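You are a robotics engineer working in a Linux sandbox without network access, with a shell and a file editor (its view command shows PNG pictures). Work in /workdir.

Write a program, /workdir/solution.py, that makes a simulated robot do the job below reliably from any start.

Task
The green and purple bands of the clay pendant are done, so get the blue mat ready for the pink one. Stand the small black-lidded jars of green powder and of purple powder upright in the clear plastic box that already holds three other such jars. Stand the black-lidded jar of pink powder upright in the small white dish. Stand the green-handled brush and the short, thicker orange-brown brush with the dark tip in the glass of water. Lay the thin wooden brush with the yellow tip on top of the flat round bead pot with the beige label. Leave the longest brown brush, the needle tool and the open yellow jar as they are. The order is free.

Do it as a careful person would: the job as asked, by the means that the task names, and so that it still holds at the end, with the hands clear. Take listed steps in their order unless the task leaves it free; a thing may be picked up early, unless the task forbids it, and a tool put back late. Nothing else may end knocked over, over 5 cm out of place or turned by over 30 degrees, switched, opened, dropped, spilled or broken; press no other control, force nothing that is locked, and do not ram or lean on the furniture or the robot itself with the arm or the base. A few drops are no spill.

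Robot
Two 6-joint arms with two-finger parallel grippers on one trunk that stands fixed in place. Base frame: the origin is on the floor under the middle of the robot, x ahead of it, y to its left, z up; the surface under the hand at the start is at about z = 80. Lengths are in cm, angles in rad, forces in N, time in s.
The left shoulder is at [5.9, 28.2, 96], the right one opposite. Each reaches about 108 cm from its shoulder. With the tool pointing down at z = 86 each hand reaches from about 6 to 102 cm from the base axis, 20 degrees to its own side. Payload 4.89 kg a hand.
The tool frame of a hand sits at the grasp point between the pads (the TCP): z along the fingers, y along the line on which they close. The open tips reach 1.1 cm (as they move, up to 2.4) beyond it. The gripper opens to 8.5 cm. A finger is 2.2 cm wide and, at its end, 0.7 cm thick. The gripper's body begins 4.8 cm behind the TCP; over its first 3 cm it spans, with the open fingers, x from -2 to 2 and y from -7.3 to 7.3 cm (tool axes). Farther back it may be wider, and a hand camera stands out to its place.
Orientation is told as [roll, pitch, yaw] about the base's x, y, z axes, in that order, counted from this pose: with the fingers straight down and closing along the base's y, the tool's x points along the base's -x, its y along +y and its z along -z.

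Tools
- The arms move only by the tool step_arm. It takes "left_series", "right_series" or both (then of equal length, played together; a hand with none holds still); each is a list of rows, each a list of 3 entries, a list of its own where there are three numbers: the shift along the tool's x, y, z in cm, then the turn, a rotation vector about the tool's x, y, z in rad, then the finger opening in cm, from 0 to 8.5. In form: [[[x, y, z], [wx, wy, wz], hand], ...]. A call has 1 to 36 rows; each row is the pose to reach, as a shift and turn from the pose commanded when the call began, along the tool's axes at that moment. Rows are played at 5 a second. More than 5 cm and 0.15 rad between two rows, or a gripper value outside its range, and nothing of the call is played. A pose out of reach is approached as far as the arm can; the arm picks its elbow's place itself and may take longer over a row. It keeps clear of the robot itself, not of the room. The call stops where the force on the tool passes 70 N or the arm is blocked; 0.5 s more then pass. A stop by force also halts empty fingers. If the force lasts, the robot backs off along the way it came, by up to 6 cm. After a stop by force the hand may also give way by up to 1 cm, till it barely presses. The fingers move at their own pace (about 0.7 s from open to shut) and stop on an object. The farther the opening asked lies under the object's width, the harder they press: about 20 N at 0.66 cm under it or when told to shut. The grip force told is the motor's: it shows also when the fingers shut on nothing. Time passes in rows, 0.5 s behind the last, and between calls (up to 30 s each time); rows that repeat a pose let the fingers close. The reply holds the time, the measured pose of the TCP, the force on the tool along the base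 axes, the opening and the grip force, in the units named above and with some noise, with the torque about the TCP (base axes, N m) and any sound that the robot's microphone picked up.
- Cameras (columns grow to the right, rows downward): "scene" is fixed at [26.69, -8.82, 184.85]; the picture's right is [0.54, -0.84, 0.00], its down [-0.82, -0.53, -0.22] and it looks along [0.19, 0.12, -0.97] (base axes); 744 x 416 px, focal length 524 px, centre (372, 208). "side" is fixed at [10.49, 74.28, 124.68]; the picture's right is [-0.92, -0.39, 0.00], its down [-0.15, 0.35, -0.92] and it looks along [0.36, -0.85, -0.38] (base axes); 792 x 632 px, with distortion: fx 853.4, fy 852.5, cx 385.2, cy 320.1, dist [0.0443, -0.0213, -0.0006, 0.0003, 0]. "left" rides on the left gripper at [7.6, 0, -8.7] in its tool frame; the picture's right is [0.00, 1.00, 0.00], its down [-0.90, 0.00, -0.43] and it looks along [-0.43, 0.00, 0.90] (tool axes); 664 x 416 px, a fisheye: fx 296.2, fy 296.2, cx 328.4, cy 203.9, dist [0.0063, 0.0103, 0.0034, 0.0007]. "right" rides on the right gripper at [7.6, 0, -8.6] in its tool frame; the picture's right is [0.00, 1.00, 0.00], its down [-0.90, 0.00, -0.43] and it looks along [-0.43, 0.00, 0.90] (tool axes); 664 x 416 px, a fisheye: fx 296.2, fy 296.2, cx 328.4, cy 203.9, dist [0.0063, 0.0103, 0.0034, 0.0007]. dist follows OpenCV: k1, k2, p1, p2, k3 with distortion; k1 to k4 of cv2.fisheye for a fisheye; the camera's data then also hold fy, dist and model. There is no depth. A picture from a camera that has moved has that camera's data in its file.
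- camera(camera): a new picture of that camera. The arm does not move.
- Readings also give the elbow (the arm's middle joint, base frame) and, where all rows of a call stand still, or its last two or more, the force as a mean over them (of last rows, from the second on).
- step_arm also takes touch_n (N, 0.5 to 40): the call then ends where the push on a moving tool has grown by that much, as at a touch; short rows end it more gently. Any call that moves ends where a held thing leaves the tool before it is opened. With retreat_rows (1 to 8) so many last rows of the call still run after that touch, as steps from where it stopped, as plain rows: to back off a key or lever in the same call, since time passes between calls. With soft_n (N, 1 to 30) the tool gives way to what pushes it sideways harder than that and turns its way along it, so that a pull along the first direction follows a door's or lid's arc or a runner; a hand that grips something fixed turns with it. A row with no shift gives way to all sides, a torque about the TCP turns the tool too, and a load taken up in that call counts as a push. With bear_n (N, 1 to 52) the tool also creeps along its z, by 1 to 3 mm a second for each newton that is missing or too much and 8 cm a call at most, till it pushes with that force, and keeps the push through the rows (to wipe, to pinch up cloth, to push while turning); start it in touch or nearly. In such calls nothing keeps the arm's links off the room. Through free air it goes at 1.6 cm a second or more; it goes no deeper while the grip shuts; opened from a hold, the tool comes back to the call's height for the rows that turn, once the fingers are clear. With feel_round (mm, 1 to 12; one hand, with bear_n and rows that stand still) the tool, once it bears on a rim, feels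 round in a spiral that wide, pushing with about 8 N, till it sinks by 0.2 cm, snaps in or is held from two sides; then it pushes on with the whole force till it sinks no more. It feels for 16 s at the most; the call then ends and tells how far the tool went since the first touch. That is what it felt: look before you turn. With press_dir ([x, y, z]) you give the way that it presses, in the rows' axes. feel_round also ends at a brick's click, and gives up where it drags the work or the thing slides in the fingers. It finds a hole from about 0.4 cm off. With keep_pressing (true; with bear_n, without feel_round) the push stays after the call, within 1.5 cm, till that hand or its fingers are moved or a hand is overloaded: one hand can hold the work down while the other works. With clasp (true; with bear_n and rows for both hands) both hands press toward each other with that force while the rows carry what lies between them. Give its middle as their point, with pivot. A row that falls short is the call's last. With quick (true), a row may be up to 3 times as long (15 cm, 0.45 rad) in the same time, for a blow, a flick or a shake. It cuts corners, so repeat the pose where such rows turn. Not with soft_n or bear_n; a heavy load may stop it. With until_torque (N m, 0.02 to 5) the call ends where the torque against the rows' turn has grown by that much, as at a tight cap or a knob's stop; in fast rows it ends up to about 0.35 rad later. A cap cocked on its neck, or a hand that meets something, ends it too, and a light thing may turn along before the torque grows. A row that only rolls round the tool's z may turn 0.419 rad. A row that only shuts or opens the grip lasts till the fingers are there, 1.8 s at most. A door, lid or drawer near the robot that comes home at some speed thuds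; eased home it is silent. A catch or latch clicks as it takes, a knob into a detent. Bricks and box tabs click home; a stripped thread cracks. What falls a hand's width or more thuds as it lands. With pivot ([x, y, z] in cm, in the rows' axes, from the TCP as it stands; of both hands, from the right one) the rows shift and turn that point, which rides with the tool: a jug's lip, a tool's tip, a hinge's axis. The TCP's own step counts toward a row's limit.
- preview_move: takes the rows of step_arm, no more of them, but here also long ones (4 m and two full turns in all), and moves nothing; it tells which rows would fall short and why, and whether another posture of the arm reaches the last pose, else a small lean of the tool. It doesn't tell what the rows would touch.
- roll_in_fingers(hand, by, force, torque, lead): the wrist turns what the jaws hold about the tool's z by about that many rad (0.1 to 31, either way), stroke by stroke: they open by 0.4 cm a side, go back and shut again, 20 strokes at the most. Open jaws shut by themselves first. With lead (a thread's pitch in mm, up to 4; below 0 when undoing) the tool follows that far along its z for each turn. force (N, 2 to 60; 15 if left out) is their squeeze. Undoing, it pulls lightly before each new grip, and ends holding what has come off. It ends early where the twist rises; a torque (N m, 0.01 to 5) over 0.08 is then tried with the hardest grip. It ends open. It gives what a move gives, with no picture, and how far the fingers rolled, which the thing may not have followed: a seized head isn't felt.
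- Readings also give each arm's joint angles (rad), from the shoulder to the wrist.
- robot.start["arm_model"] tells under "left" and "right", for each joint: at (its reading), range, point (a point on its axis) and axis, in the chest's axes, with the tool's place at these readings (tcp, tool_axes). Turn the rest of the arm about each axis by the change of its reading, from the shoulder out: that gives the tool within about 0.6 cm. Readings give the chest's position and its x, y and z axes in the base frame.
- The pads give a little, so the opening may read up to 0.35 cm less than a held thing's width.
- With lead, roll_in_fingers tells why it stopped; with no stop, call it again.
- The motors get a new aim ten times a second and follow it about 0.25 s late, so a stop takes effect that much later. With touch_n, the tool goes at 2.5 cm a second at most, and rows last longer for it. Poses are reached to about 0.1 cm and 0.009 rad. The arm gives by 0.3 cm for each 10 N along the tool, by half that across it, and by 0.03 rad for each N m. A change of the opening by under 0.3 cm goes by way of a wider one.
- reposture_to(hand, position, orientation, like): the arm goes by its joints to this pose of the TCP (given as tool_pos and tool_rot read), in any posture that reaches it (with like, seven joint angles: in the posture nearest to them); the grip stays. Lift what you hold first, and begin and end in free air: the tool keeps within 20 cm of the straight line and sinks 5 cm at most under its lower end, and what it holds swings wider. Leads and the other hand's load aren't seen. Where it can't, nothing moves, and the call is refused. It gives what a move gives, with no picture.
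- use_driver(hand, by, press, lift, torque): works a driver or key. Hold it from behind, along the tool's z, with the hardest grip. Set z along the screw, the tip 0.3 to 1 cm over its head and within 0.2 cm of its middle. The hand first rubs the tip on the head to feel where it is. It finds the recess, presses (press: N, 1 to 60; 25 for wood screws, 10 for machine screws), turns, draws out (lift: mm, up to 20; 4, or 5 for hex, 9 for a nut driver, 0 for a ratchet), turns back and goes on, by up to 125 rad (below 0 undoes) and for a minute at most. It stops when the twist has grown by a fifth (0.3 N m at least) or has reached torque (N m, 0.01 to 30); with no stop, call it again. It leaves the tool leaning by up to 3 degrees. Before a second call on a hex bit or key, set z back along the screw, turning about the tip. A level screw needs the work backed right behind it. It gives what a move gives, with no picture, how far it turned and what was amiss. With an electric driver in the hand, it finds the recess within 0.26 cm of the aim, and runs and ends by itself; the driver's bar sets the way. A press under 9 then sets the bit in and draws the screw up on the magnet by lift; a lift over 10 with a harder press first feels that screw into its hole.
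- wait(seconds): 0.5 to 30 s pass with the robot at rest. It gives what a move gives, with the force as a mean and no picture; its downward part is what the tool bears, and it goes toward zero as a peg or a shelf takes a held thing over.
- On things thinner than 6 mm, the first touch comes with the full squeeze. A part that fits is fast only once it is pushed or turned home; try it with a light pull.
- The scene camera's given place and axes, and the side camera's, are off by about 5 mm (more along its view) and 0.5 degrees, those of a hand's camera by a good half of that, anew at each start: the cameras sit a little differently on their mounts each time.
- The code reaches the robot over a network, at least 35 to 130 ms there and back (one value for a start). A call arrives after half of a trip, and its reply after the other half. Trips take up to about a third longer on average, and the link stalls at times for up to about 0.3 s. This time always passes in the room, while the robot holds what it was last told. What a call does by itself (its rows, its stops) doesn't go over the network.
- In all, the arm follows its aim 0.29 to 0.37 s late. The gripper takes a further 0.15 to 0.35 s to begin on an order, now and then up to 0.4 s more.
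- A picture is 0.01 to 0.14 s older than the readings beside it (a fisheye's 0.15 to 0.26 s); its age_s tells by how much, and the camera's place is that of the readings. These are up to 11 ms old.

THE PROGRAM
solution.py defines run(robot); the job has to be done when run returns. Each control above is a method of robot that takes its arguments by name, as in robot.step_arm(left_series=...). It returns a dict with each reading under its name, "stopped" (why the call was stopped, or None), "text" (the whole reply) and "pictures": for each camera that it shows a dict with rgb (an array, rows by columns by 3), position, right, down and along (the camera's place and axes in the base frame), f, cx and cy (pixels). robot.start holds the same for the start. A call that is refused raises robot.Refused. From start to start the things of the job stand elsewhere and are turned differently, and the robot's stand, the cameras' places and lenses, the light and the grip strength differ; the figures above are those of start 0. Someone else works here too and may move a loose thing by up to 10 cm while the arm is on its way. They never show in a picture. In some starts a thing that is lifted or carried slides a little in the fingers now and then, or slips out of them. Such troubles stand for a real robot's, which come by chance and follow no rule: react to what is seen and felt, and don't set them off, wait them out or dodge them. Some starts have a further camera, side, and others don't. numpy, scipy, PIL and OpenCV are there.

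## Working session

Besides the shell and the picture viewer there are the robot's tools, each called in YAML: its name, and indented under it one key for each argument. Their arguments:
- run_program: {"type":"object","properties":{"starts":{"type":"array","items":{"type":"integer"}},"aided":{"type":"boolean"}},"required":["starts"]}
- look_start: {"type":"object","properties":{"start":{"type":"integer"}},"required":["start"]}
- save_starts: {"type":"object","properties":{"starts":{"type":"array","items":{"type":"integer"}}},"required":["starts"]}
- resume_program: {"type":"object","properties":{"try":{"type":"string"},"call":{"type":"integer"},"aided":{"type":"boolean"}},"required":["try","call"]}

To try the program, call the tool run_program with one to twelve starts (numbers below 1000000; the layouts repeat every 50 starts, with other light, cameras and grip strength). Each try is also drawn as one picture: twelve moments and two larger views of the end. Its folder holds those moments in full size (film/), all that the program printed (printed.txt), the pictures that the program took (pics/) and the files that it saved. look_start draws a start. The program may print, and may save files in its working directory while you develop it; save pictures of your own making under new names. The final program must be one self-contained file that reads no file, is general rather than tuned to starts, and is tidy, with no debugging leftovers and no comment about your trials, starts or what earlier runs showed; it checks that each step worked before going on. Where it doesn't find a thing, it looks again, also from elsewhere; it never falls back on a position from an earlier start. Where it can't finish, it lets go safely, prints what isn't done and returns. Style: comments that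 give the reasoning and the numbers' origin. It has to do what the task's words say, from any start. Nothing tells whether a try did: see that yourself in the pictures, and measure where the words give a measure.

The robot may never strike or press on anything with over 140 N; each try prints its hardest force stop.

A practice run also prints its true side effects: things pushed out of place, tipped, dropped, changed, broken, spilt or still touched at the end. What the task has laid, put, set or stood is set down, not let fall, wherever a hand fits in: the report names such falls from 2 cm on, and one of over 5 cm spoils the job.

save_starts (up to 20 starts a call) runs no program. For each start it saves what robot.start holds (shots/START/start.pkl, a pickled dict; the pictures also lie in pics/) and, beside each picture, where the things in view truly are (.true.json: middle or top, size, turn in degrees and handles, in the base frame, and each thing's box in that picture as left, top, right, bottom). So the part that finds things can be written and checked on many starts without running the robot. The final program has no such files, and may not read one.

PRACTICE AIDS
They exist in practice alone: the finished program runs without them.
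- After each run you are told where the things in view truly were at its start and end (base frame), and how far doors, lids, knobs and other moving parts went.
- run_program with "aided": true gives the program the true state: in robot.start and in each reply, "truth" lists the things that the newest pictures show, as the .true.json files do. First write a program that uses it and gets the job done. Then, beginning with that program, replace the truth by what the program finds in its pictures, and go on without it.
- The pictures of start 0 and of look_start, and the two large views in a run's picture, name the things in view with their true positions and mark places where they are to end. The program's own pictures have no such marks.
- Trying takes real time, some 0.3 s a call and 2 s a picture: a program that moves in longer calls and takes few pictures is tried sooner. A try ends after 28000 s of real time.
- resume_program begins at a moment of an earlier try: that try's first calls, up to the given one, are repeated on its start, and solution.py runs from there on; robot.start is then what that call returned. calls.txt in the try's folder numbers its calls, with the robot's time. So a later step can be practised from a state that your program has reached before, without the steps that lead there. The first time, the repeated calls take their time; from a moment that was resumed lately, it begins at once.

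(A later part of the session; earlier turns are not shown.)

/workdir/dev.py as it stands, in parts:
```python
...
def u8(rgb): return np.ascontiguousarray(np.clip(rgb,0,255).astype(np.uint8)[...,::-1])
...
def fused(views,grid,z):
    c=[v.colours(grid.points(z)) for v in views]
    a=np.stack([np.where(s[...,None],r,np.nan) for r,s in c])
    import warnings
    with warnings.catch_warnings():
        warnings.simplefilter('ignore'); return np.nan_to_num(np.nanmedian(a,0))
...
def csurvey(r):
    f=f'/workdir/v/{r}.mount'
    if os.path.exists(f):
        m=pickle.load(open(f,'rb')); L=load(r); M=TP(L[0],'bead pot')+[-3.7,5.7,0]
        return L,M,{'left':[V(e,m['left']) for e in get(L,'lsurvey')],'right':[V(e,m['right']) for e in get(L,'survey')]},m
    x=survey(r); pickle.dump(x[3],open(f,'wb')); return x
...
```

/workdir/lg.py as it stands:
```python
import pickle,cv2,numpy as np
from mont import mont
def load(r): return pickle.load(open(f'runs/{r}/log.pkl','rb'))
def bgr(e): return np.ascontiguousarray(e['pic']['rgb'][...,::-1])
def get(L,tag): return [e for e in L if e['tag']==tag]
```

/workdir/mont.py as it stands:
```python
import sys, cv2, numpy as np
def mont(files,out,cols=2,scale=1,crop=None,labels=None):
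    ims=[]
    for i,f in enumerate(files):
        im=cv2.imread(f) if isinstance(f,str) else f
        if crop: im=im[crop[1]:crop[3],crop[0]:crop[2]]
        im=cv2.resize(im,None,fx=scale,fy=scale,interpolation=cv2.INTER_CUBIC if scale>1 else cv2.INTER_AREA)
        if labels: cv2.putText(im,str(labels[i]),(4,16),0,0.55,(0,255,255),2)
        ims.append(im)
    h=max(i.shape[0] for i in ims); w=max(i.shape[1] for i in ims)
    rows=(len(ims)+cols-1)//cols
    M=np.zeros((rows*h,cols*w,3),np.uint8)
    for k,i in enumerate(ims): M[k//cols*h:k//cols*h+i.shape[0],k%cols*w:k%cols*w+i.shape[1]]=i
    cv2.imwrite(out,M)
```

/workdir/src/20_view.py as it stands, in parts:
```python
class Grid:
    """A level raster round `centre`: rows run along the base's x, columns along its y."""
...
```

View /workdir/v/a.png

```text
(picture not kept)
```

```bash
cd /workdir; ls . src runs; cat dev.py; cat src/25_calib.py | tail -28
```

```text
.:
dev.py
lg.py
mont.py
pics
runs
shots
solution.py
src
start0
tr.py
v

runs:
003_start0
004_start0
005_start0
005_start1
005_start3
005_start7

src:
10_geom.py
20_view.py
25_calib.py
30_round.py
32_colour.py
import glob,pickle,sys,time
for f in sorted(glob.glob('/workdir/src/[1-4]*.py')): exec(compile(open(f).read(),f,'exec'))
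from mont import mont
from lg import load,get,bgr
def V(e,mount=None):
    c=e['cam']; t=e['tag']
    if 'w' in e: w=e['w']
    elif c in('scene','side'): w=None
    elif c=='left' or t in('survey','box'): w=8.5
    elif 'jar' in t: w=3.6 if ('goal' in t or 'held' in t) else 4.4 if 'done' in t else 5.5
    else: w=1.6 if t.startswith(('over ','near ')) else 2 if t.startswith(('done','final')) else 0.5
    return View(e['pic'],w,mount)
def u8(rgb): return np.ascontiguousarray(np.clip(rgb,0,255).astype(np.uint8)[...,::-1])
def TP(e,n): t=e['truth'][n]; return np.array(t.get('centre',t.get('top')))
def survey(r):
    L=load(r); M=TP(L[0],'bead pot')+[-3.7,5.7,0]
    vs={'left':[V(e) for e in get(L,'lsurvey')],'right':[V(e) for e in get(L,'survey')]}
    m=calibrate(vs,M)
    return L,M,vs,m
def fused(views,grid,z):
    c=[v.colours(grid.points(z)) for v in views]
    a=np.stack([np.where(s[...,None],r,np.nan) for r,s in c])
    import warnings
    with warnings.catch_warnings():
        warnings.simplefilter('ignore'); return np.nan_to_num(np.nanmedian(a,0))
import os
def csurvey(r):
    f=f'/workdir/v/{r}.mount'
    if os.path.exists(f):
        m=pickle.load(open(f,'rb')); L=load(r); M=TP(L[0],'bead pot')+[-3.7,5.7,0]
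        return L,M,{'left':[V(e,m['left']) for e in get(L,'lsurvey')],'right':[V(e,m['right']) for e in get(L,'survey')]},m
    x=survey(r); pickle.dump(x[3],open(f,'wb')); return x
np.set_printoptions(precision=2,suppress=True,linewidth=200)
            good = ((found > 0) & (error < 18) & (np.linalg.norm(back - start, axis=2) < 0.5))[:, 0]
            ends = []
            for hand, view, cells in ((hand_a, view_a, start), (hand_b, view_b, end)):
                spots = np.column_stack([grid.place(cells[good, 0, ::-1]), np.full(good.sum(), level)])
                local = (spots - view.eye) @ view.axes
                ends.append((hand, view, local / np.linalg.norm(local, axis=1, keepdims=True)))
            pairs.append(ends)

    def residuals(values, tolerance):
        mounts = dict(zip(views, values.reshape(-1, 6)))
        for hand, view, _, _ in plans:
            view.remount(mounts[hand])
        misses = [np.zeros(0)]
        for (_, view_a, local_a), (_, view_b, local_b) in pairs:
            normal = np.cross(local_a @ view_a.axes.T, local_b @ view_b.axes.T)
            gap = normal @ (view_b.eye - view_a.eye) / (np.linalg.norm(normal, axis=1) + 1e-6)
            misses.append(gap / tolerance)
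        misses = np.concatenate(misses)
        # A Cauchy loss leaves out false matches and tall things; the data sheet is the prior.
        return np.concatenate([np.sign(misses) * np.sqrt(np.log1p(misses ** 2)),
                               values / np.tile([0.3] * 3 + [0.005] * 3, len(views))])

    values = np.zeros(6 * len(views))
    for tolerance in (0.2, 0.05):
        values = optimize.least_squares(residuals, values, args=(tolerance,), x_scale="jac",
                                        max_nfev=20).x
    residuals(values, 1.0)
    return dict(zip(views, values.reshape(-1, 6)))
```

```bash
cd /workdir && ls && ls src runs && cat src/10_geom.py src/20_view.py src/25_calib.py src/30_round.py src/32_colour.py
```

```text
dev.py
lg.py
mont.py
pics
runs
shots
solution.py
src
start0
tr.py
v
runs:
003_start0
004_start0
005_start0
005_start1
005_start3
005_start7

src:
10_geom.py
20_view.py
25_calib.py
30_round.py
32_colour.py
import cv2
import numpy as np
from scipy import ndimage, optimize
from scipy.signal import fftconvolve
from scipy.spatial.transform import Rotation

# Lengths are in cm and headings in degrees, in the robot's base frame.

TOOL_DOWN = np.diag([-1.0, 1.0, -1.0])  # the tool's axes at roll = pitch = yaw = 0
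LENS_IN_TOOL = np.array([7.6, 0.0, -8.6])  # the hand camera's place, from the data sheet
UP = np.array([0.0, 0.0, 1.0])
BENCH = 80.1


def heading(angle):
    """The level unit vector that points `angle` degrees left of straight ahead."""
    return np.array([np.cos(np.radians(angle)), np.sin(np.radians(angle)), 0.0])


def bearing(vector):
    return float(np.degrees(np.arctan2(vector[1], vector[0])))


def wrap(angle, period=360.0):
    return (angle + period / 2) % period - period / 2


def at(point, z):
    return np.array([point[0], point[1], z], float)


def apart(a, b):
    """Distance seen from above."""
    return float(np.hypot(a[0] - b[0], a[1] - b[1]))


def tool_axes(yaw, pitch=0.0):
    """Fingers down, the camera behind them as seen along `yaw`; pitch swings the tips back."""
    return Rotation.from_euler("yz", [pitch, yaw], degrees=True).as_matrix() @ TOOL_DOWN


def tip_reach(opening):
    """How far the fingertips stand out beyond the TCP: 1.1 cm open, 2.4 cm shut, on an arc."""
    return 2.4 - 1.3 * (max(opening - 1.0, 0.0) / 7.5) ** 2
class Grid:
    """A level raster round `centre`: rows run along the base's x, columns along its y."""

    def __init__(self, centre, half, cell=0.1):
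        count = np.ceil(np.broadcast_to(half, 2) / cell).astype(int)
        self.cell = cell
        self.origin = np.asarray(centre[:2], float) - count * cell
        self.shape = tuple(2 * count + 1)
        self.xy = np.stack(np.indices(self.shape), -1) * cell + self.origin

    def points(self, z):
        return np.dstack([self.xy, np.full(self.shape, z)])

    def place(self, index):
        return self.origin + np.asarray(index, float) * self.cell

    def sample(self, field, points, outside=0.0):
        index = (np.asarray(points)[..., :2] - self.origin) / self.cell
        return ndimage.map_coordinates(np.asarray(field, np.float32), np.moveaxis(index, -1, 0),
                                       order=1, cval=outside)


class View:
    """One picture with its camera; tells which colour it shows at any point of the room."""

    def __init__(self, picture, opening=None, mount=None):
        self.rgb = picture["rgb"].astype(np.float32)
        self.fisheye = picture.get("model") == "fisheye"
        self.focal = np.array([picture["f"], picture.get("fy", picture["f"])])
        self.centre = np.array([picture["cx"], picture["cy"]])
        self.dist = np.asarray(picture.get("dist", np.zeros(5)), float)
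        self.told_eye = np.asarray(picture["position"], float)
        self.told_axes = np.column_stack([picture[k] for k in ("right", "down", "along")])
        self.remount(np.zeros(6) if mount is None else mount)
        self.clear = np.ones(self.rgb.shape[:2], np.float32)
        if opening is not None:
            self.hide_gripper(opening)

    def remount(self, mount):
        """Applies the camera's offset on its mount: a shift and a turn, in its own axes."""
        self.eye = self.told_eye + self.told_axes @ mount[:3]
        self.axes = self.told_axes @ Rotation.from_rotvec(mount[3:]).as_matrix()

    def lens(self, local):
        """Pixels of points that are given in the camera's axes."""
        side, depth = local[..., :2], local[..., 2]
        radius = np.maximum(np.hypot(side[..., 0], side[..., 1]), 1e-6)
        if self.fisheye:
            angle = np.arctan2(radius, depth)
            bent = angle * (1 + angle ** 2 * np.polyval(self.dist[::-1], angle ** 2))
        else:  # the tangential terms come to less than a pixel
            slope = np.minimum(radius / np.maximum(depth, 1e-3), 2.0)
            bent = slope * (1 + self.dist[0] * slope ** 2 + self.dist[1] * slope ** 4)
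        return side * (bent / radius)[..., None] * self.focal + self.centre

    def project(self, points):
        return self.lens((np.asarray(points) - self.eye) @ self.axes)

    def local_rays(self, pixels):
        """Unit rays of a fisheye's pixels, in the camera's axes."""
        flat = (np.asarray(pixels, float) - self.centre) / self.focal
        bent = np.maximum(np.hypot(flat[..., 0], flat[..., 1]), 1e-9)
        angle = bent
        for _ in range(6):
            angle = bent / (1 + angle ** 2 * np.polyval(self.dist[::-1], angle ** 2))
        return np.concatenate([flat * (np.sin(angle) / bent)[..., None],
                               np.cos(angle)[..., None]], -1)

    def hide_gripper(self, opening):
        """Blanks the hand's own fingers, links and palm, and the dark rim of the fisheye."""
        # The camera's axes in the tool frame, from the data sheet.
        camera = np.array([[0, 1, 0], [-0.903, 0, -0.43], [-0.43, 0, 0.903]]).T
        inner, tip = opening / 2 - 0.35, tip_reach(opening)
        # Each part is the hull of bars (half length along x, y, z), 3 mm larger than life.
        finger = [(1.4, inner, tip + 0.3), (1.4, inner + 1.5, tip + 0.3),
                  (1.4, inner, tip - 4.2), (1.6, inner + 2.4, tip - 4.2)]
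        links = [(2.0, inner, tip - 3.6), (2.0, inner + 3.8, tip - 3.4),
                 (2.2, 6.2 + opening / 8, -5.2), (2.2, 7.0, -9.0), (2.2, 0.0, -8.0)]
        palm = [(2.2, -3.0, -5.0), (2.2, 3.0, -5.0), (3.8, -4.0, -9.0), (3.8, 4.0, -9.0)]
        for part in (finger, links, palm):
            for side in (-1, 1):
                corners = np.array([(end * x, side * y, z) for x, y, z in part for end in (-1, 1)])
                outline = self.lens((corners - LENS_IN_TOOL) @ camera)
                cv2.fillConvexPoly(self.clear, cv2.convexHull(outline.astype(np.int32)), 0.0)
        rows, columns = np.indices(self.clear.shape)
        self.clear[np.hypot(columns - self.centre[0], rows - self.centre[1]) > 1.08 * self.focal[0]] = 0

    def colours(self, points):
        """The colours seen at an array of points, and whether each point is in view."""
        pixels = self.project(points).astype(np.float32)
        shape = pixels.shape[:-1]
        pixels = pixels.reshape(-1, shape[-1], 2)
        rgb = cv2.remap(self.rgb, pixels, None, cv2.INTER_LINEAR, borderMode=cv2.BORDER_REPLICATE)
        seen = cv2.remap(self.clear, pixels, None, cv2.INTER_LINEAR) > 0.99
        return rgb.reshape(*shape, 3), seen.reshape(shape)
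def blur(field, sigma):
    return cv2.GaussianBlur(np.asarray(field, np.float32), (0, 0), sigma)


def shrink(mask, cells):
    return cv2.erode(mask.astype(np.uint8), np.ones((2 * cells + 1,) * 2, np.uint8),
                     borderValue=0) > 0


def calibrate(views, centre):
    """Finds how each hand camera sits on its mount (the data sheet allows 3 mm and 0.3 degrees).

    `views` maps a hand to its pictures of the mat from several sides. With the right mounts
    the two rays to any detail meet, and most details lie just above the bench.
    """
    grid, level = Grid(centre, 28), BENCH + 0.6
    plans = []
    for hand, pictures in views.items():
        for view in pictures:
            rgb, seen = view.colours(grid.points(level))
            grey = np.log(rgb[..., :2].mean(-1) + 20)
            detail = blur(grey, 0.8) - blur(grey, 5)
            detail /= np.sqrt(blur(detail ** 2, 8)) + 0.03
            plans.append((hand, view, np.clip(128 + 60 * detail, 0, 255).astype(np.uint8), seen))
    pairs = []
    for index, (hand_a, view_a, plan_a, seen_a) in enumerate(plans):
        for hand_b, view_b, plan_b, seen_b in plans[:index]:
            start = cv2.goodFeaturesToTrack(plan_a, 150, 0.05, 8, blockSize=7,
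                                            mask=shrink(seen_a & seen_b, 12).astype(np.uint8))
            if start is None:
                continue
            flow = dict(winSize=(15, 15), maxLevel=2)
            end, found, error = cv2.calcOpticalFlowPyrLK(plan_a, plan_b, start, None, **flow)
            back = cv2.calcOpticalFlowPyrLK(plan_b, plan_a, end, None, **flow)[0]
            good = ((found > 0) & (error < 18) & (np.linalg.norm(back - start, axis=2) < 0.5))[:, 0]
            ends = []
            for hand, view, cells in ((hand_a, view_a, start), (hand_b, view_b, end)):
                spots = np.column_stack([grid.place(cells[good, 0, ::-1]), np.full(good.sum(), level)])
                local = (spots - view.eye) @ view.axes
                ends.append((hand, view, local / np.linalg.norm(local, axis=1, keepdims=True)))
            pairs.append(ends)

    def residuals(values, tolerance):
        mounts = dict(zip(views, values.reshape(-1, 6)))
        for hand, view, _, _ in plans:
            view.remount(mounts[hand])
        misses = [np.zeros(0)]
        for (_, view_a, local_a), (_, view_b, local_b) in pairs:
            normal = np.cross(local_a @ view_a.axes.T, local_b @ view_b.axes.T)
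            gap = normal @ (view_b.eye - view_a.eye) / (np.linalg.norm(normal, axis=1) + 1e-6)
            misses.append(gap / tolerance)
        misses = np.concatenate(misses)
        # A Cauchy loss leaves out false matches and tall things; the data sheet is the prior.
        return np.concatenate([np.sign(misses) * np.sqrt(np.log1p(misses ** 2)),
                               values / np.tile([0.3] * 3 + [0.005] * 3, len(views))])

    values = np.zeros(6 * len(views))
    for tolerance in (0.2, 0.05):
        values = optimize.least_squares(residuals, values, args=(tolerance,), x_scale="jac",
                                        max_nfev=20).x
    residuals(values, 1.0)
    return dict(zip(views, values.reshape(-1, 6)))
def edges(views, grid, z, floor=2.0):
    """The views' edges laid onto the level z and added up, and how many views see each cell.

    An edge is a complex number of twice its normal's angle, so dark-to-light and light-to-dark
    agree. Only outlines that really lie at this height fall on the same cells in all views.
    Each is scaled by the contrast near it, down to `floor` grey levels a cell (the grain).
    """
    total, count = np.zeros(grid.shape, np.complex64), np.zeros(grid.shape, np.float32)
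    for view in views:
        rgb, seen = view.colours(grid.points(z))
        along_x, along_y = np.gradient(blur(rgb, 0.7), axis=(0, 1))
        field = ((along_x + 1j * along_y) ** 2).mean(-1)
        strength = np.abs(field)
        total += seen * field / (0.5 * strength + blur(strength, 2.5) + floor ** 2)
        count += seen
    return total, count


def peaks(score, grid, spacing, least, most=12):
    """The best local maxima of a score, as (value, place), refined between the cells."""
    top = (score == ndimage.maximum_filter(score, int(2 * spacing / grid.cell) + 1)) & (score > least)
    found = []
    for index in sorted(map(tuple, np.argwhere(top[1:-1, 1:-1]) + 1), key=lambda i: -score[i])[:most]:
        row, column = index
        fine = [0.5 * (a - c) / min(a - 2 * b + c, -1e-9)
                for a, b, c in (score[row - 1:row + 2, column], score[row, column - 1:column + 2])]
        found.append((float(score[index]), grid.place(np.add(index, fine))))
    return found


def circles(views, grid, radius, z, least=0.15):
    """Level circles of this radius at this height, as (share of the outline seen, centre)."""
    field, count = edges(views, grid, z)
    offset = Grid((0, 0), radius + 0.4, grid.cell).xy
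    spoke = offset[..., 0] + 1j * offset[..., 1]
    ring = np.exp(-0.5 * ((np.abs(spoke) - radius) / 0.07) ** 2)
    ring /= ring.sum()
    match = fftconvolve(field, ring * np.exp(-2j * np.angle(spoke)), "same").real
    # A circle of which the views together show less than half cannot score in full.
    score = match / np.maximum(fftconvolve(count, ring, "same"), 0.5 * len(views))
    return [(value, at(place, z)) for value, place in peaks(score, grid, 1.0, least)]
def tints(rgb):
    """Log colour ratios, which do not depend on exposure, and the log brightness.

    warm: red over blue (wood +0.8, the mat -0.9); green: green over red and blue;
    rosy: red over green.
    """
    red, green, blue = np.moveaxis(np.log(rgb + 8.0), -1, 0)
    return np.stack([red - blue, 2 * green - red - blue, red - green, (red + green + blue) / 3], -1)


WARM, GREEN, ROSY, BRIGHT = range(4)


def middle(values, seen):
    """The median over the views (the first axis) that see each point; 0 where none does."""
    seen = np.broadcast_to(seen.reshape(seen.shape + (1,) * (values.ndim - seen.ndim)), values.shape)
    ranked, count = np.sort(np.where(seen, values, np.inf), 0), seen.sum(0, keepdims=True)
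    low, high = (np.take_along_axis(ranked, np.maximum(i, 0), 0)[0] for i in ((count - 1) // 2, count // 2))
    return np.where(count[0] > 0, (low + high) / 2, 0).astype(np.float32)


def tints_at(views, points):
    """The tints of an array of points in each view, and which views see them."""
    shots = [view.colours(points) for view in views]
    return np.stack([tints(rgb) for rgb, _ in shots]), np.stack([seen for _, seen in shots])


def disc(centre, radius, cell=0.2):
    """Points that cover a level disc."""
    offset = Grid((0, 0), radius, cell).points(0.0).reshape(-1, 3)
    return centre + offset[np.linalg.norm(offset, axis=1) <= radius]
```

```bash
cd /workdir && cat dev.py lg.py tr.py mont.py && cat solution.py
```

```text
import glob,pickle,sys,time
for f in sorted(glob.glob('/workdir/src/[1-4]*.py')): exec(compile(open(f).read(),f,'exec'))
from mont import mont
from lg import load,get,bgr
def V(e,mount=None):
    c=e['cam']; t=e['tag']
    if 'w' in e: w=e['w']
    elif c in('scene','side'): w=None
    elif c=='left' or t in('survey','box'): w=8.5
    elif 'jar' in t: w=3.6 if ('goal' in t or 'held' in t) else 4.4 if 'done' in t else 5.5
    else: w=1.6 if t.startswith(('over ','near ')) else 2 if t.startswith(('done','final')) else 0.5
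    return View(e['pic'],w,mount)
def u8(rgb): return np.ascontiguousarray(np.clip(rgb,0,255).astype(np.uint8)[...,::-1])
def TP(e,n): t=e['truth'][n]; return np.array(t.get('centre',t.get('top')))
def survey(r):
    L=load(r); M=TP(L[0],'bead pot')+[-3.7,5.7,0]
    vs={'left':[V(e) for e in get(L,'lsurvey')],'right':[V(e) for e in get(L,'survey')]}
    m=calibrate(vs,M)
    return L,M,vs,m
def fused(views,grid,z):
    c=[v.colours(grid.points(z)) for v in views]
    a=np.stack([np.where(s[...,None],r,np.nan) for r,s in c])
    import warnings
    with warnings.catch_warnings():
        warnings.simplefilter('ignore'); return np.nan_to_num(np.nanmedian(a,0))
import os
def csurvey(r):
    f=f'/workdir/v/{r}.mount'
    if os.path.exists(f):
        m=pickle.load(open(f,'rb')); L=load(r); M=TP(L[0],'bead pot')+[-3.7,5.7,0]
        return L,M,{'left':[V(e,m['left']) for e in get(L,'lsurvey')],'right':[V(e,m['right']) for e in get(L,'survey')]},m
    x=survey(r); pickle.dump(x[3],open(f,'wb')); return x
np.set_printoptions(precision=2,suppress=True,linewidth=200)
import pickle,cv2,numpy as np
from mont import mont
def load(r): return pickle.load(open(f'runs/{r}/log.pkl','rb'))
def bgr(e): return np.ascontiguousarray(e['pic']['rgb'][...,::-1])
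def get(L,tag): return [e for e in L if e['tag']==tag]
import json,glob,pickle,numpy as np
def truth(i):
    T={}
    for f in glob.glob(f'shots/{i}/pics/000_*.true.json'):
        for t in json.load(open(f))['things']: T[t['name']]=t
    return T
def start(i): return pickle.load(open(f'shots/{i}/start.pkl','rb'))
def P(t): return np.array(t.get('centre',t.get('top')))
import sys, cv2, numpy as np
def mont(files,out,cols=2,scale=1,crop=None,labels=None):
    ims=[]
    for i,f in enumerate(files):
        im=cv2.imread(f) if isinstance(f,str) else f
        if crop: im=im[crop[1]:crop[3],crop[0]:crop[2]]
        im=cv2.resize(im,None,fx=scale,fy=scale,interpolation=cv2.INTER_CUBIC if scale>1 else cv2.INTER_AREA)
        if labels: cv2.putText(im,str(labels[i]),(4,16),0,0.55,(0,255,255),2)
        ims.append(im)
    h=max(i.shape[0] for i in ims); w=max(i.shape[1] for i in ims)
    rows=(len(ims)+cols-1)//cols
    M=np.zeros((rows*h,cols*w,3),np.uint8)
    for k,i in enumerate(ims): M[k//cols*h:k//cols*h+i.shape[0],k%cols*w:k%cols*w+i.shape[1]]=i
    cv2.imwrite(out,M)
import numpy as np, pickle, time
from scipy.spatial.transform import Rotation as Rot, Slerp
R0=np.diag([-1.,1,-1])
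def ori(yaw=0,pitch=0):
    return Rot.from_euler('yz',[pitch,yaw],degrees=True).as_matrix()@R0
class Hand:
    def __init__(s,robot,h):
        s.r=robot; s.h=h; s.last=robot.start; s.w=8.5; s.p,s.R=s.pose()
    def pose(s): return np.array(s.last[s.h+'_tool_pos']),Rot.from_euler('xyz',s.last[s.h+'_tool_rot']).as_matrix()@R0
    def go(s,p=None,R=None,w=None,step=3.5,hold=1,**kw):
        if w is not None: s.w=w
        p=s.p if p is None else np.array(p,float); R=s.R if R is None else R
        rv=Rot.from_matrix(s.R.T@R).as_rotvec()
        n=int(max(1,np.ceil(np.linalg.norm(p-s.p)/step*1.3),np.ceil(np.linalg.norm(rv)/0.14*1.3)))
        t=np.arange(1,n+1)/n; t=t-0.29*np.sin(2*np.pi*t)/(2*np.pi)
        rows=[[(s.R.T@(p-s.p)*k).tolist(),(rv*k).tolist(),s.w] for k in t]
        rows+=[rows[-1]]*hold
        s.last=s.r.step_arm(**{s.h+'_series':rows},**kw)
        m,Rm=s.pose()
        print(s.h,'t',s.last['t'],'cmd',np.round(p,2),'err',np.round(m-p,2),np.round(Rot.from_matrix(R.T@Rm).as_rotvec(),3),'w',s.last[s.h+'_width'],s.last[s.h+'_grasp_force'],'F',s.last[s.h+'_force'],s.last['stopped'])
        if s.last['stopped']: print([l for l in s.last['text'].split('\n') if not l.startswith(('left','right','chest'))]); s.p,s.R=m,Rm
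        else: s.p,s.R=p,R

T={}; LOG=[]; T0={}
def look(robot,c,tag=''):
    r=robot.camera(camera=c)
    for t in r['truth']:
        if t['name'] in T and np.linalg.norm(P(t['name'])-np.array(t.get('centre',t.get('top'))))>0.25 and 'lid' not in t['name']: print('   TRUTH',tag,t['name'],t.get('centre',t.get('top')),t.get('yaw'),t.get('tilt'))
        T[t['name']]=t
    LOG.append(dict(tag=tag,cam=c,pic=r['pictures'][c],truth=dict(T),read={k:v for k,v in r.items() if k not in('pictures','truth')}))
    return r
def P(n): t=T[n]; return np.array(t.get('centre',t.get('top')))
def d(a): return np.array([np.cos(np.radians(a)),np.sin(np.radians(a)),0])
def at(p,z): return np.array([p[0],p[1],z])
def campose(H,c,yaw,pitch):
    R=ori(yaw,pitch); H.go(np.array(c)-R@[7.6,0,-8.6],R,hold=2)
def run(robot):
    try: job(robot)
    finally: pickle.dump(LOG,open('log.pkl','wb'))
def job(robot):
    for t in robot.start['truth']: T[t['name']]=t
    L=Hand(robot,'left'); H=Hand(robot,'right')
    b=P('bead pot')*[1,1,0]-[57.2,1.6,0]; M=b+[53.5,7.3,0]
    H.go(b+[55,-45,108],ori())
    for c,y,p in [((-4,8,108),0,10),((0,18,108),-90,10),((0,-10,108),70,10)]:
        campose(L,M+c,y,p); look(robot,'left','lsurvey')
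    L.go(b+[50,55,108],ori()); look(robot,'scene','scene')
    for c,y,p in [((0,-14,106),80,10),((-5,-12,106),0,10),((-5,10,106),0,10),((0,16,106),-90,10),((2,-6,106),-90,10)]:
        campose(H,M+c,y,p); look(robot,'right','survey')
    bx=P('clear pigment box'); e1=d(-116); e2=d(-26)
    for c,y,p in [((0,8,104),-90,5),((-8,0,104),0,5),((0,-8,104),90,5)]:
        campose(H,at(bx,0)+c,y,p); look(robot,'right','box')
    def hover(n,pos,z,R,w):
        for k in range(3):
            p=pos(); H.go(at(p,98),R(),w=w); look(robot,'right','over '+n)
            if np.linalg.norm((pos()-p)[:2])>0.3: print('MOVED',n); continue
            H.go(at(p,z),hold=2); look(robot,'right','near '+n)
            if np.linalg.norm((pos()-p)[:2])>0.3: print('MOVED LATE',n); H.go(at(p,98)); continue
            return p
    for n,goal,y1,y2 in [('green mica jar',lambda:P('clear pigment box')-0.7*e1+3.3*e2,0,-26),('purple mica jar',lambda:P('clear pigment box')-5.2*e1+0.8*e2,0,64),('pink mica jar',lambda:P('mixing dish'),-60,0)]:
        p=hover(n,lambda:P(n),88,lambda:ori(y1),5.5)
        H.go(at(p,84.3),hold=2)
        H.go(w=2.5,hold=2)
        H.go(at(p,88)); look(robot,'right','held '+n)
        H.go(at(p,94))
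        g=hover('goal '+n,goal,89,lambda:ori(y2),None)
        H.go(at(g,85.6),hold=2)
        H.go(at(g,84.0),step=0.3,touch_n=3)
        H.go(w=4.4,hold=2)
        H.go(at(g,96)); look(robot,'right','done '+n); print(T[n])
    for n,h,off in [('short paint brush',-110,-0.5),('thin paint brush',-60,0.5)]:
        q=hover(n,lambda:P(n)+d(T[n]['yaw'])*(T[n]['size'][0]/2-11.5),84,lambda:ori(T[n]['yaw']),1.6)
        H.go(at(q,83.0)); H.go(at(q,82.0),step=0.3,touch_n=4)
        H.go(H.p-[0,0,0.05],w=0,hold=3); z=H.p[2]-80.4
        H.go(at(q,86)); look(robot,'right','held '+n)
        H.go(at(q,100)); look(robot,'right','high '+n)
        R=ori(h,62); tipoff=R@[-11.5,0,z]
        tip=P('water cup')+1.0*d(h)+off*d(h+90)
        H.go(at(tip,91)-tipoff,R); look(robot,'right','overglass '+n)
        campose(L,at(tip,108)+[0,19,0],-80,-5); look(robot,'left','obs overglass '+n)
        tip=P('water cup')+1.0*d(h)+off*d(h+90)
        H.go(at(tip,91)-tipoff,R)
        H.go(at(tip,82)-tipoff,step=2,hold=2,touch_n=2)
        H.go(at(tip,80.0)-tipoff,step=0.3,touch_n=2); look(robot,'right','inglass '+n); look(robot,'left','obs inglass '+n); print(T[n])
        H.go(w=2.5,hold=3)
        H.go(H.p-R[:,2]*8); look(robot,'left','obs done '+n); print(T[n])
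        L.go(b+[50,55,108],ori()); H.go(at(H.p,104),ori(h))
    n='round paint brush'
    p=hover(n,lambda:P(n),84,lambda:ori(T[n]['yaw']-180),1.8)
    H.go(at(p,83.0)); H.go(at(p,82.0),step=0.3,touch_n=4)
    H.go(H.p-[0,0,0.05],w=0,hold=3)
    H.go(at(p,86)); look(robot,'right','held '+n)
    H.go(at(p+[4,3,0],92)); H.go(R=ori(0))
    g=P('bead pot'); H.go(at(g,92),ori(5)); look(robot,'right','overpot')
    g=P('bead pot')
    H.go(at(g,85),hold=2); look(robot,'right','nearpot')
    H.go(at(g,83),step=0.3,touch_n=2)
    H.go(w=2,hold=3)
    H.go(at(g,100)); look(robot,'right','done '+n); print(T[n])
    for c,y,p in [((-5,10,112),0,10),((-5,-12,112),0,10)]:
        campose(H,M+c,y,p); look(robot,'right','final')
```

View /workdir/start0/pics/000_scene.png

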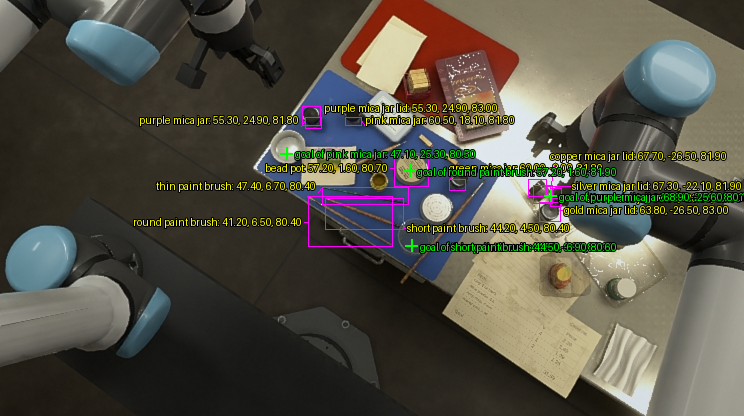

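```bash
cd /workdir && rm -f v/a.png && cat > /tmp/t.py <<'E'
import sys; sys.path.insert(0,'/workdir')
from dev import *
L,M,vs,m=csurvey('005_start0')
views=vs['left']+vs['right']
g=Grid(M,(20,27),0.05)
im=u8(fused(views,g,80.4))[::-1,::-1]
cv2.imwrite('v/a.png',np.ascontiguousarray(im))
mont([u8(v.rgb) for v in views],'v/b.png',3,0.8)
E
python /tmp/t.py
```

```text
(no output)
```

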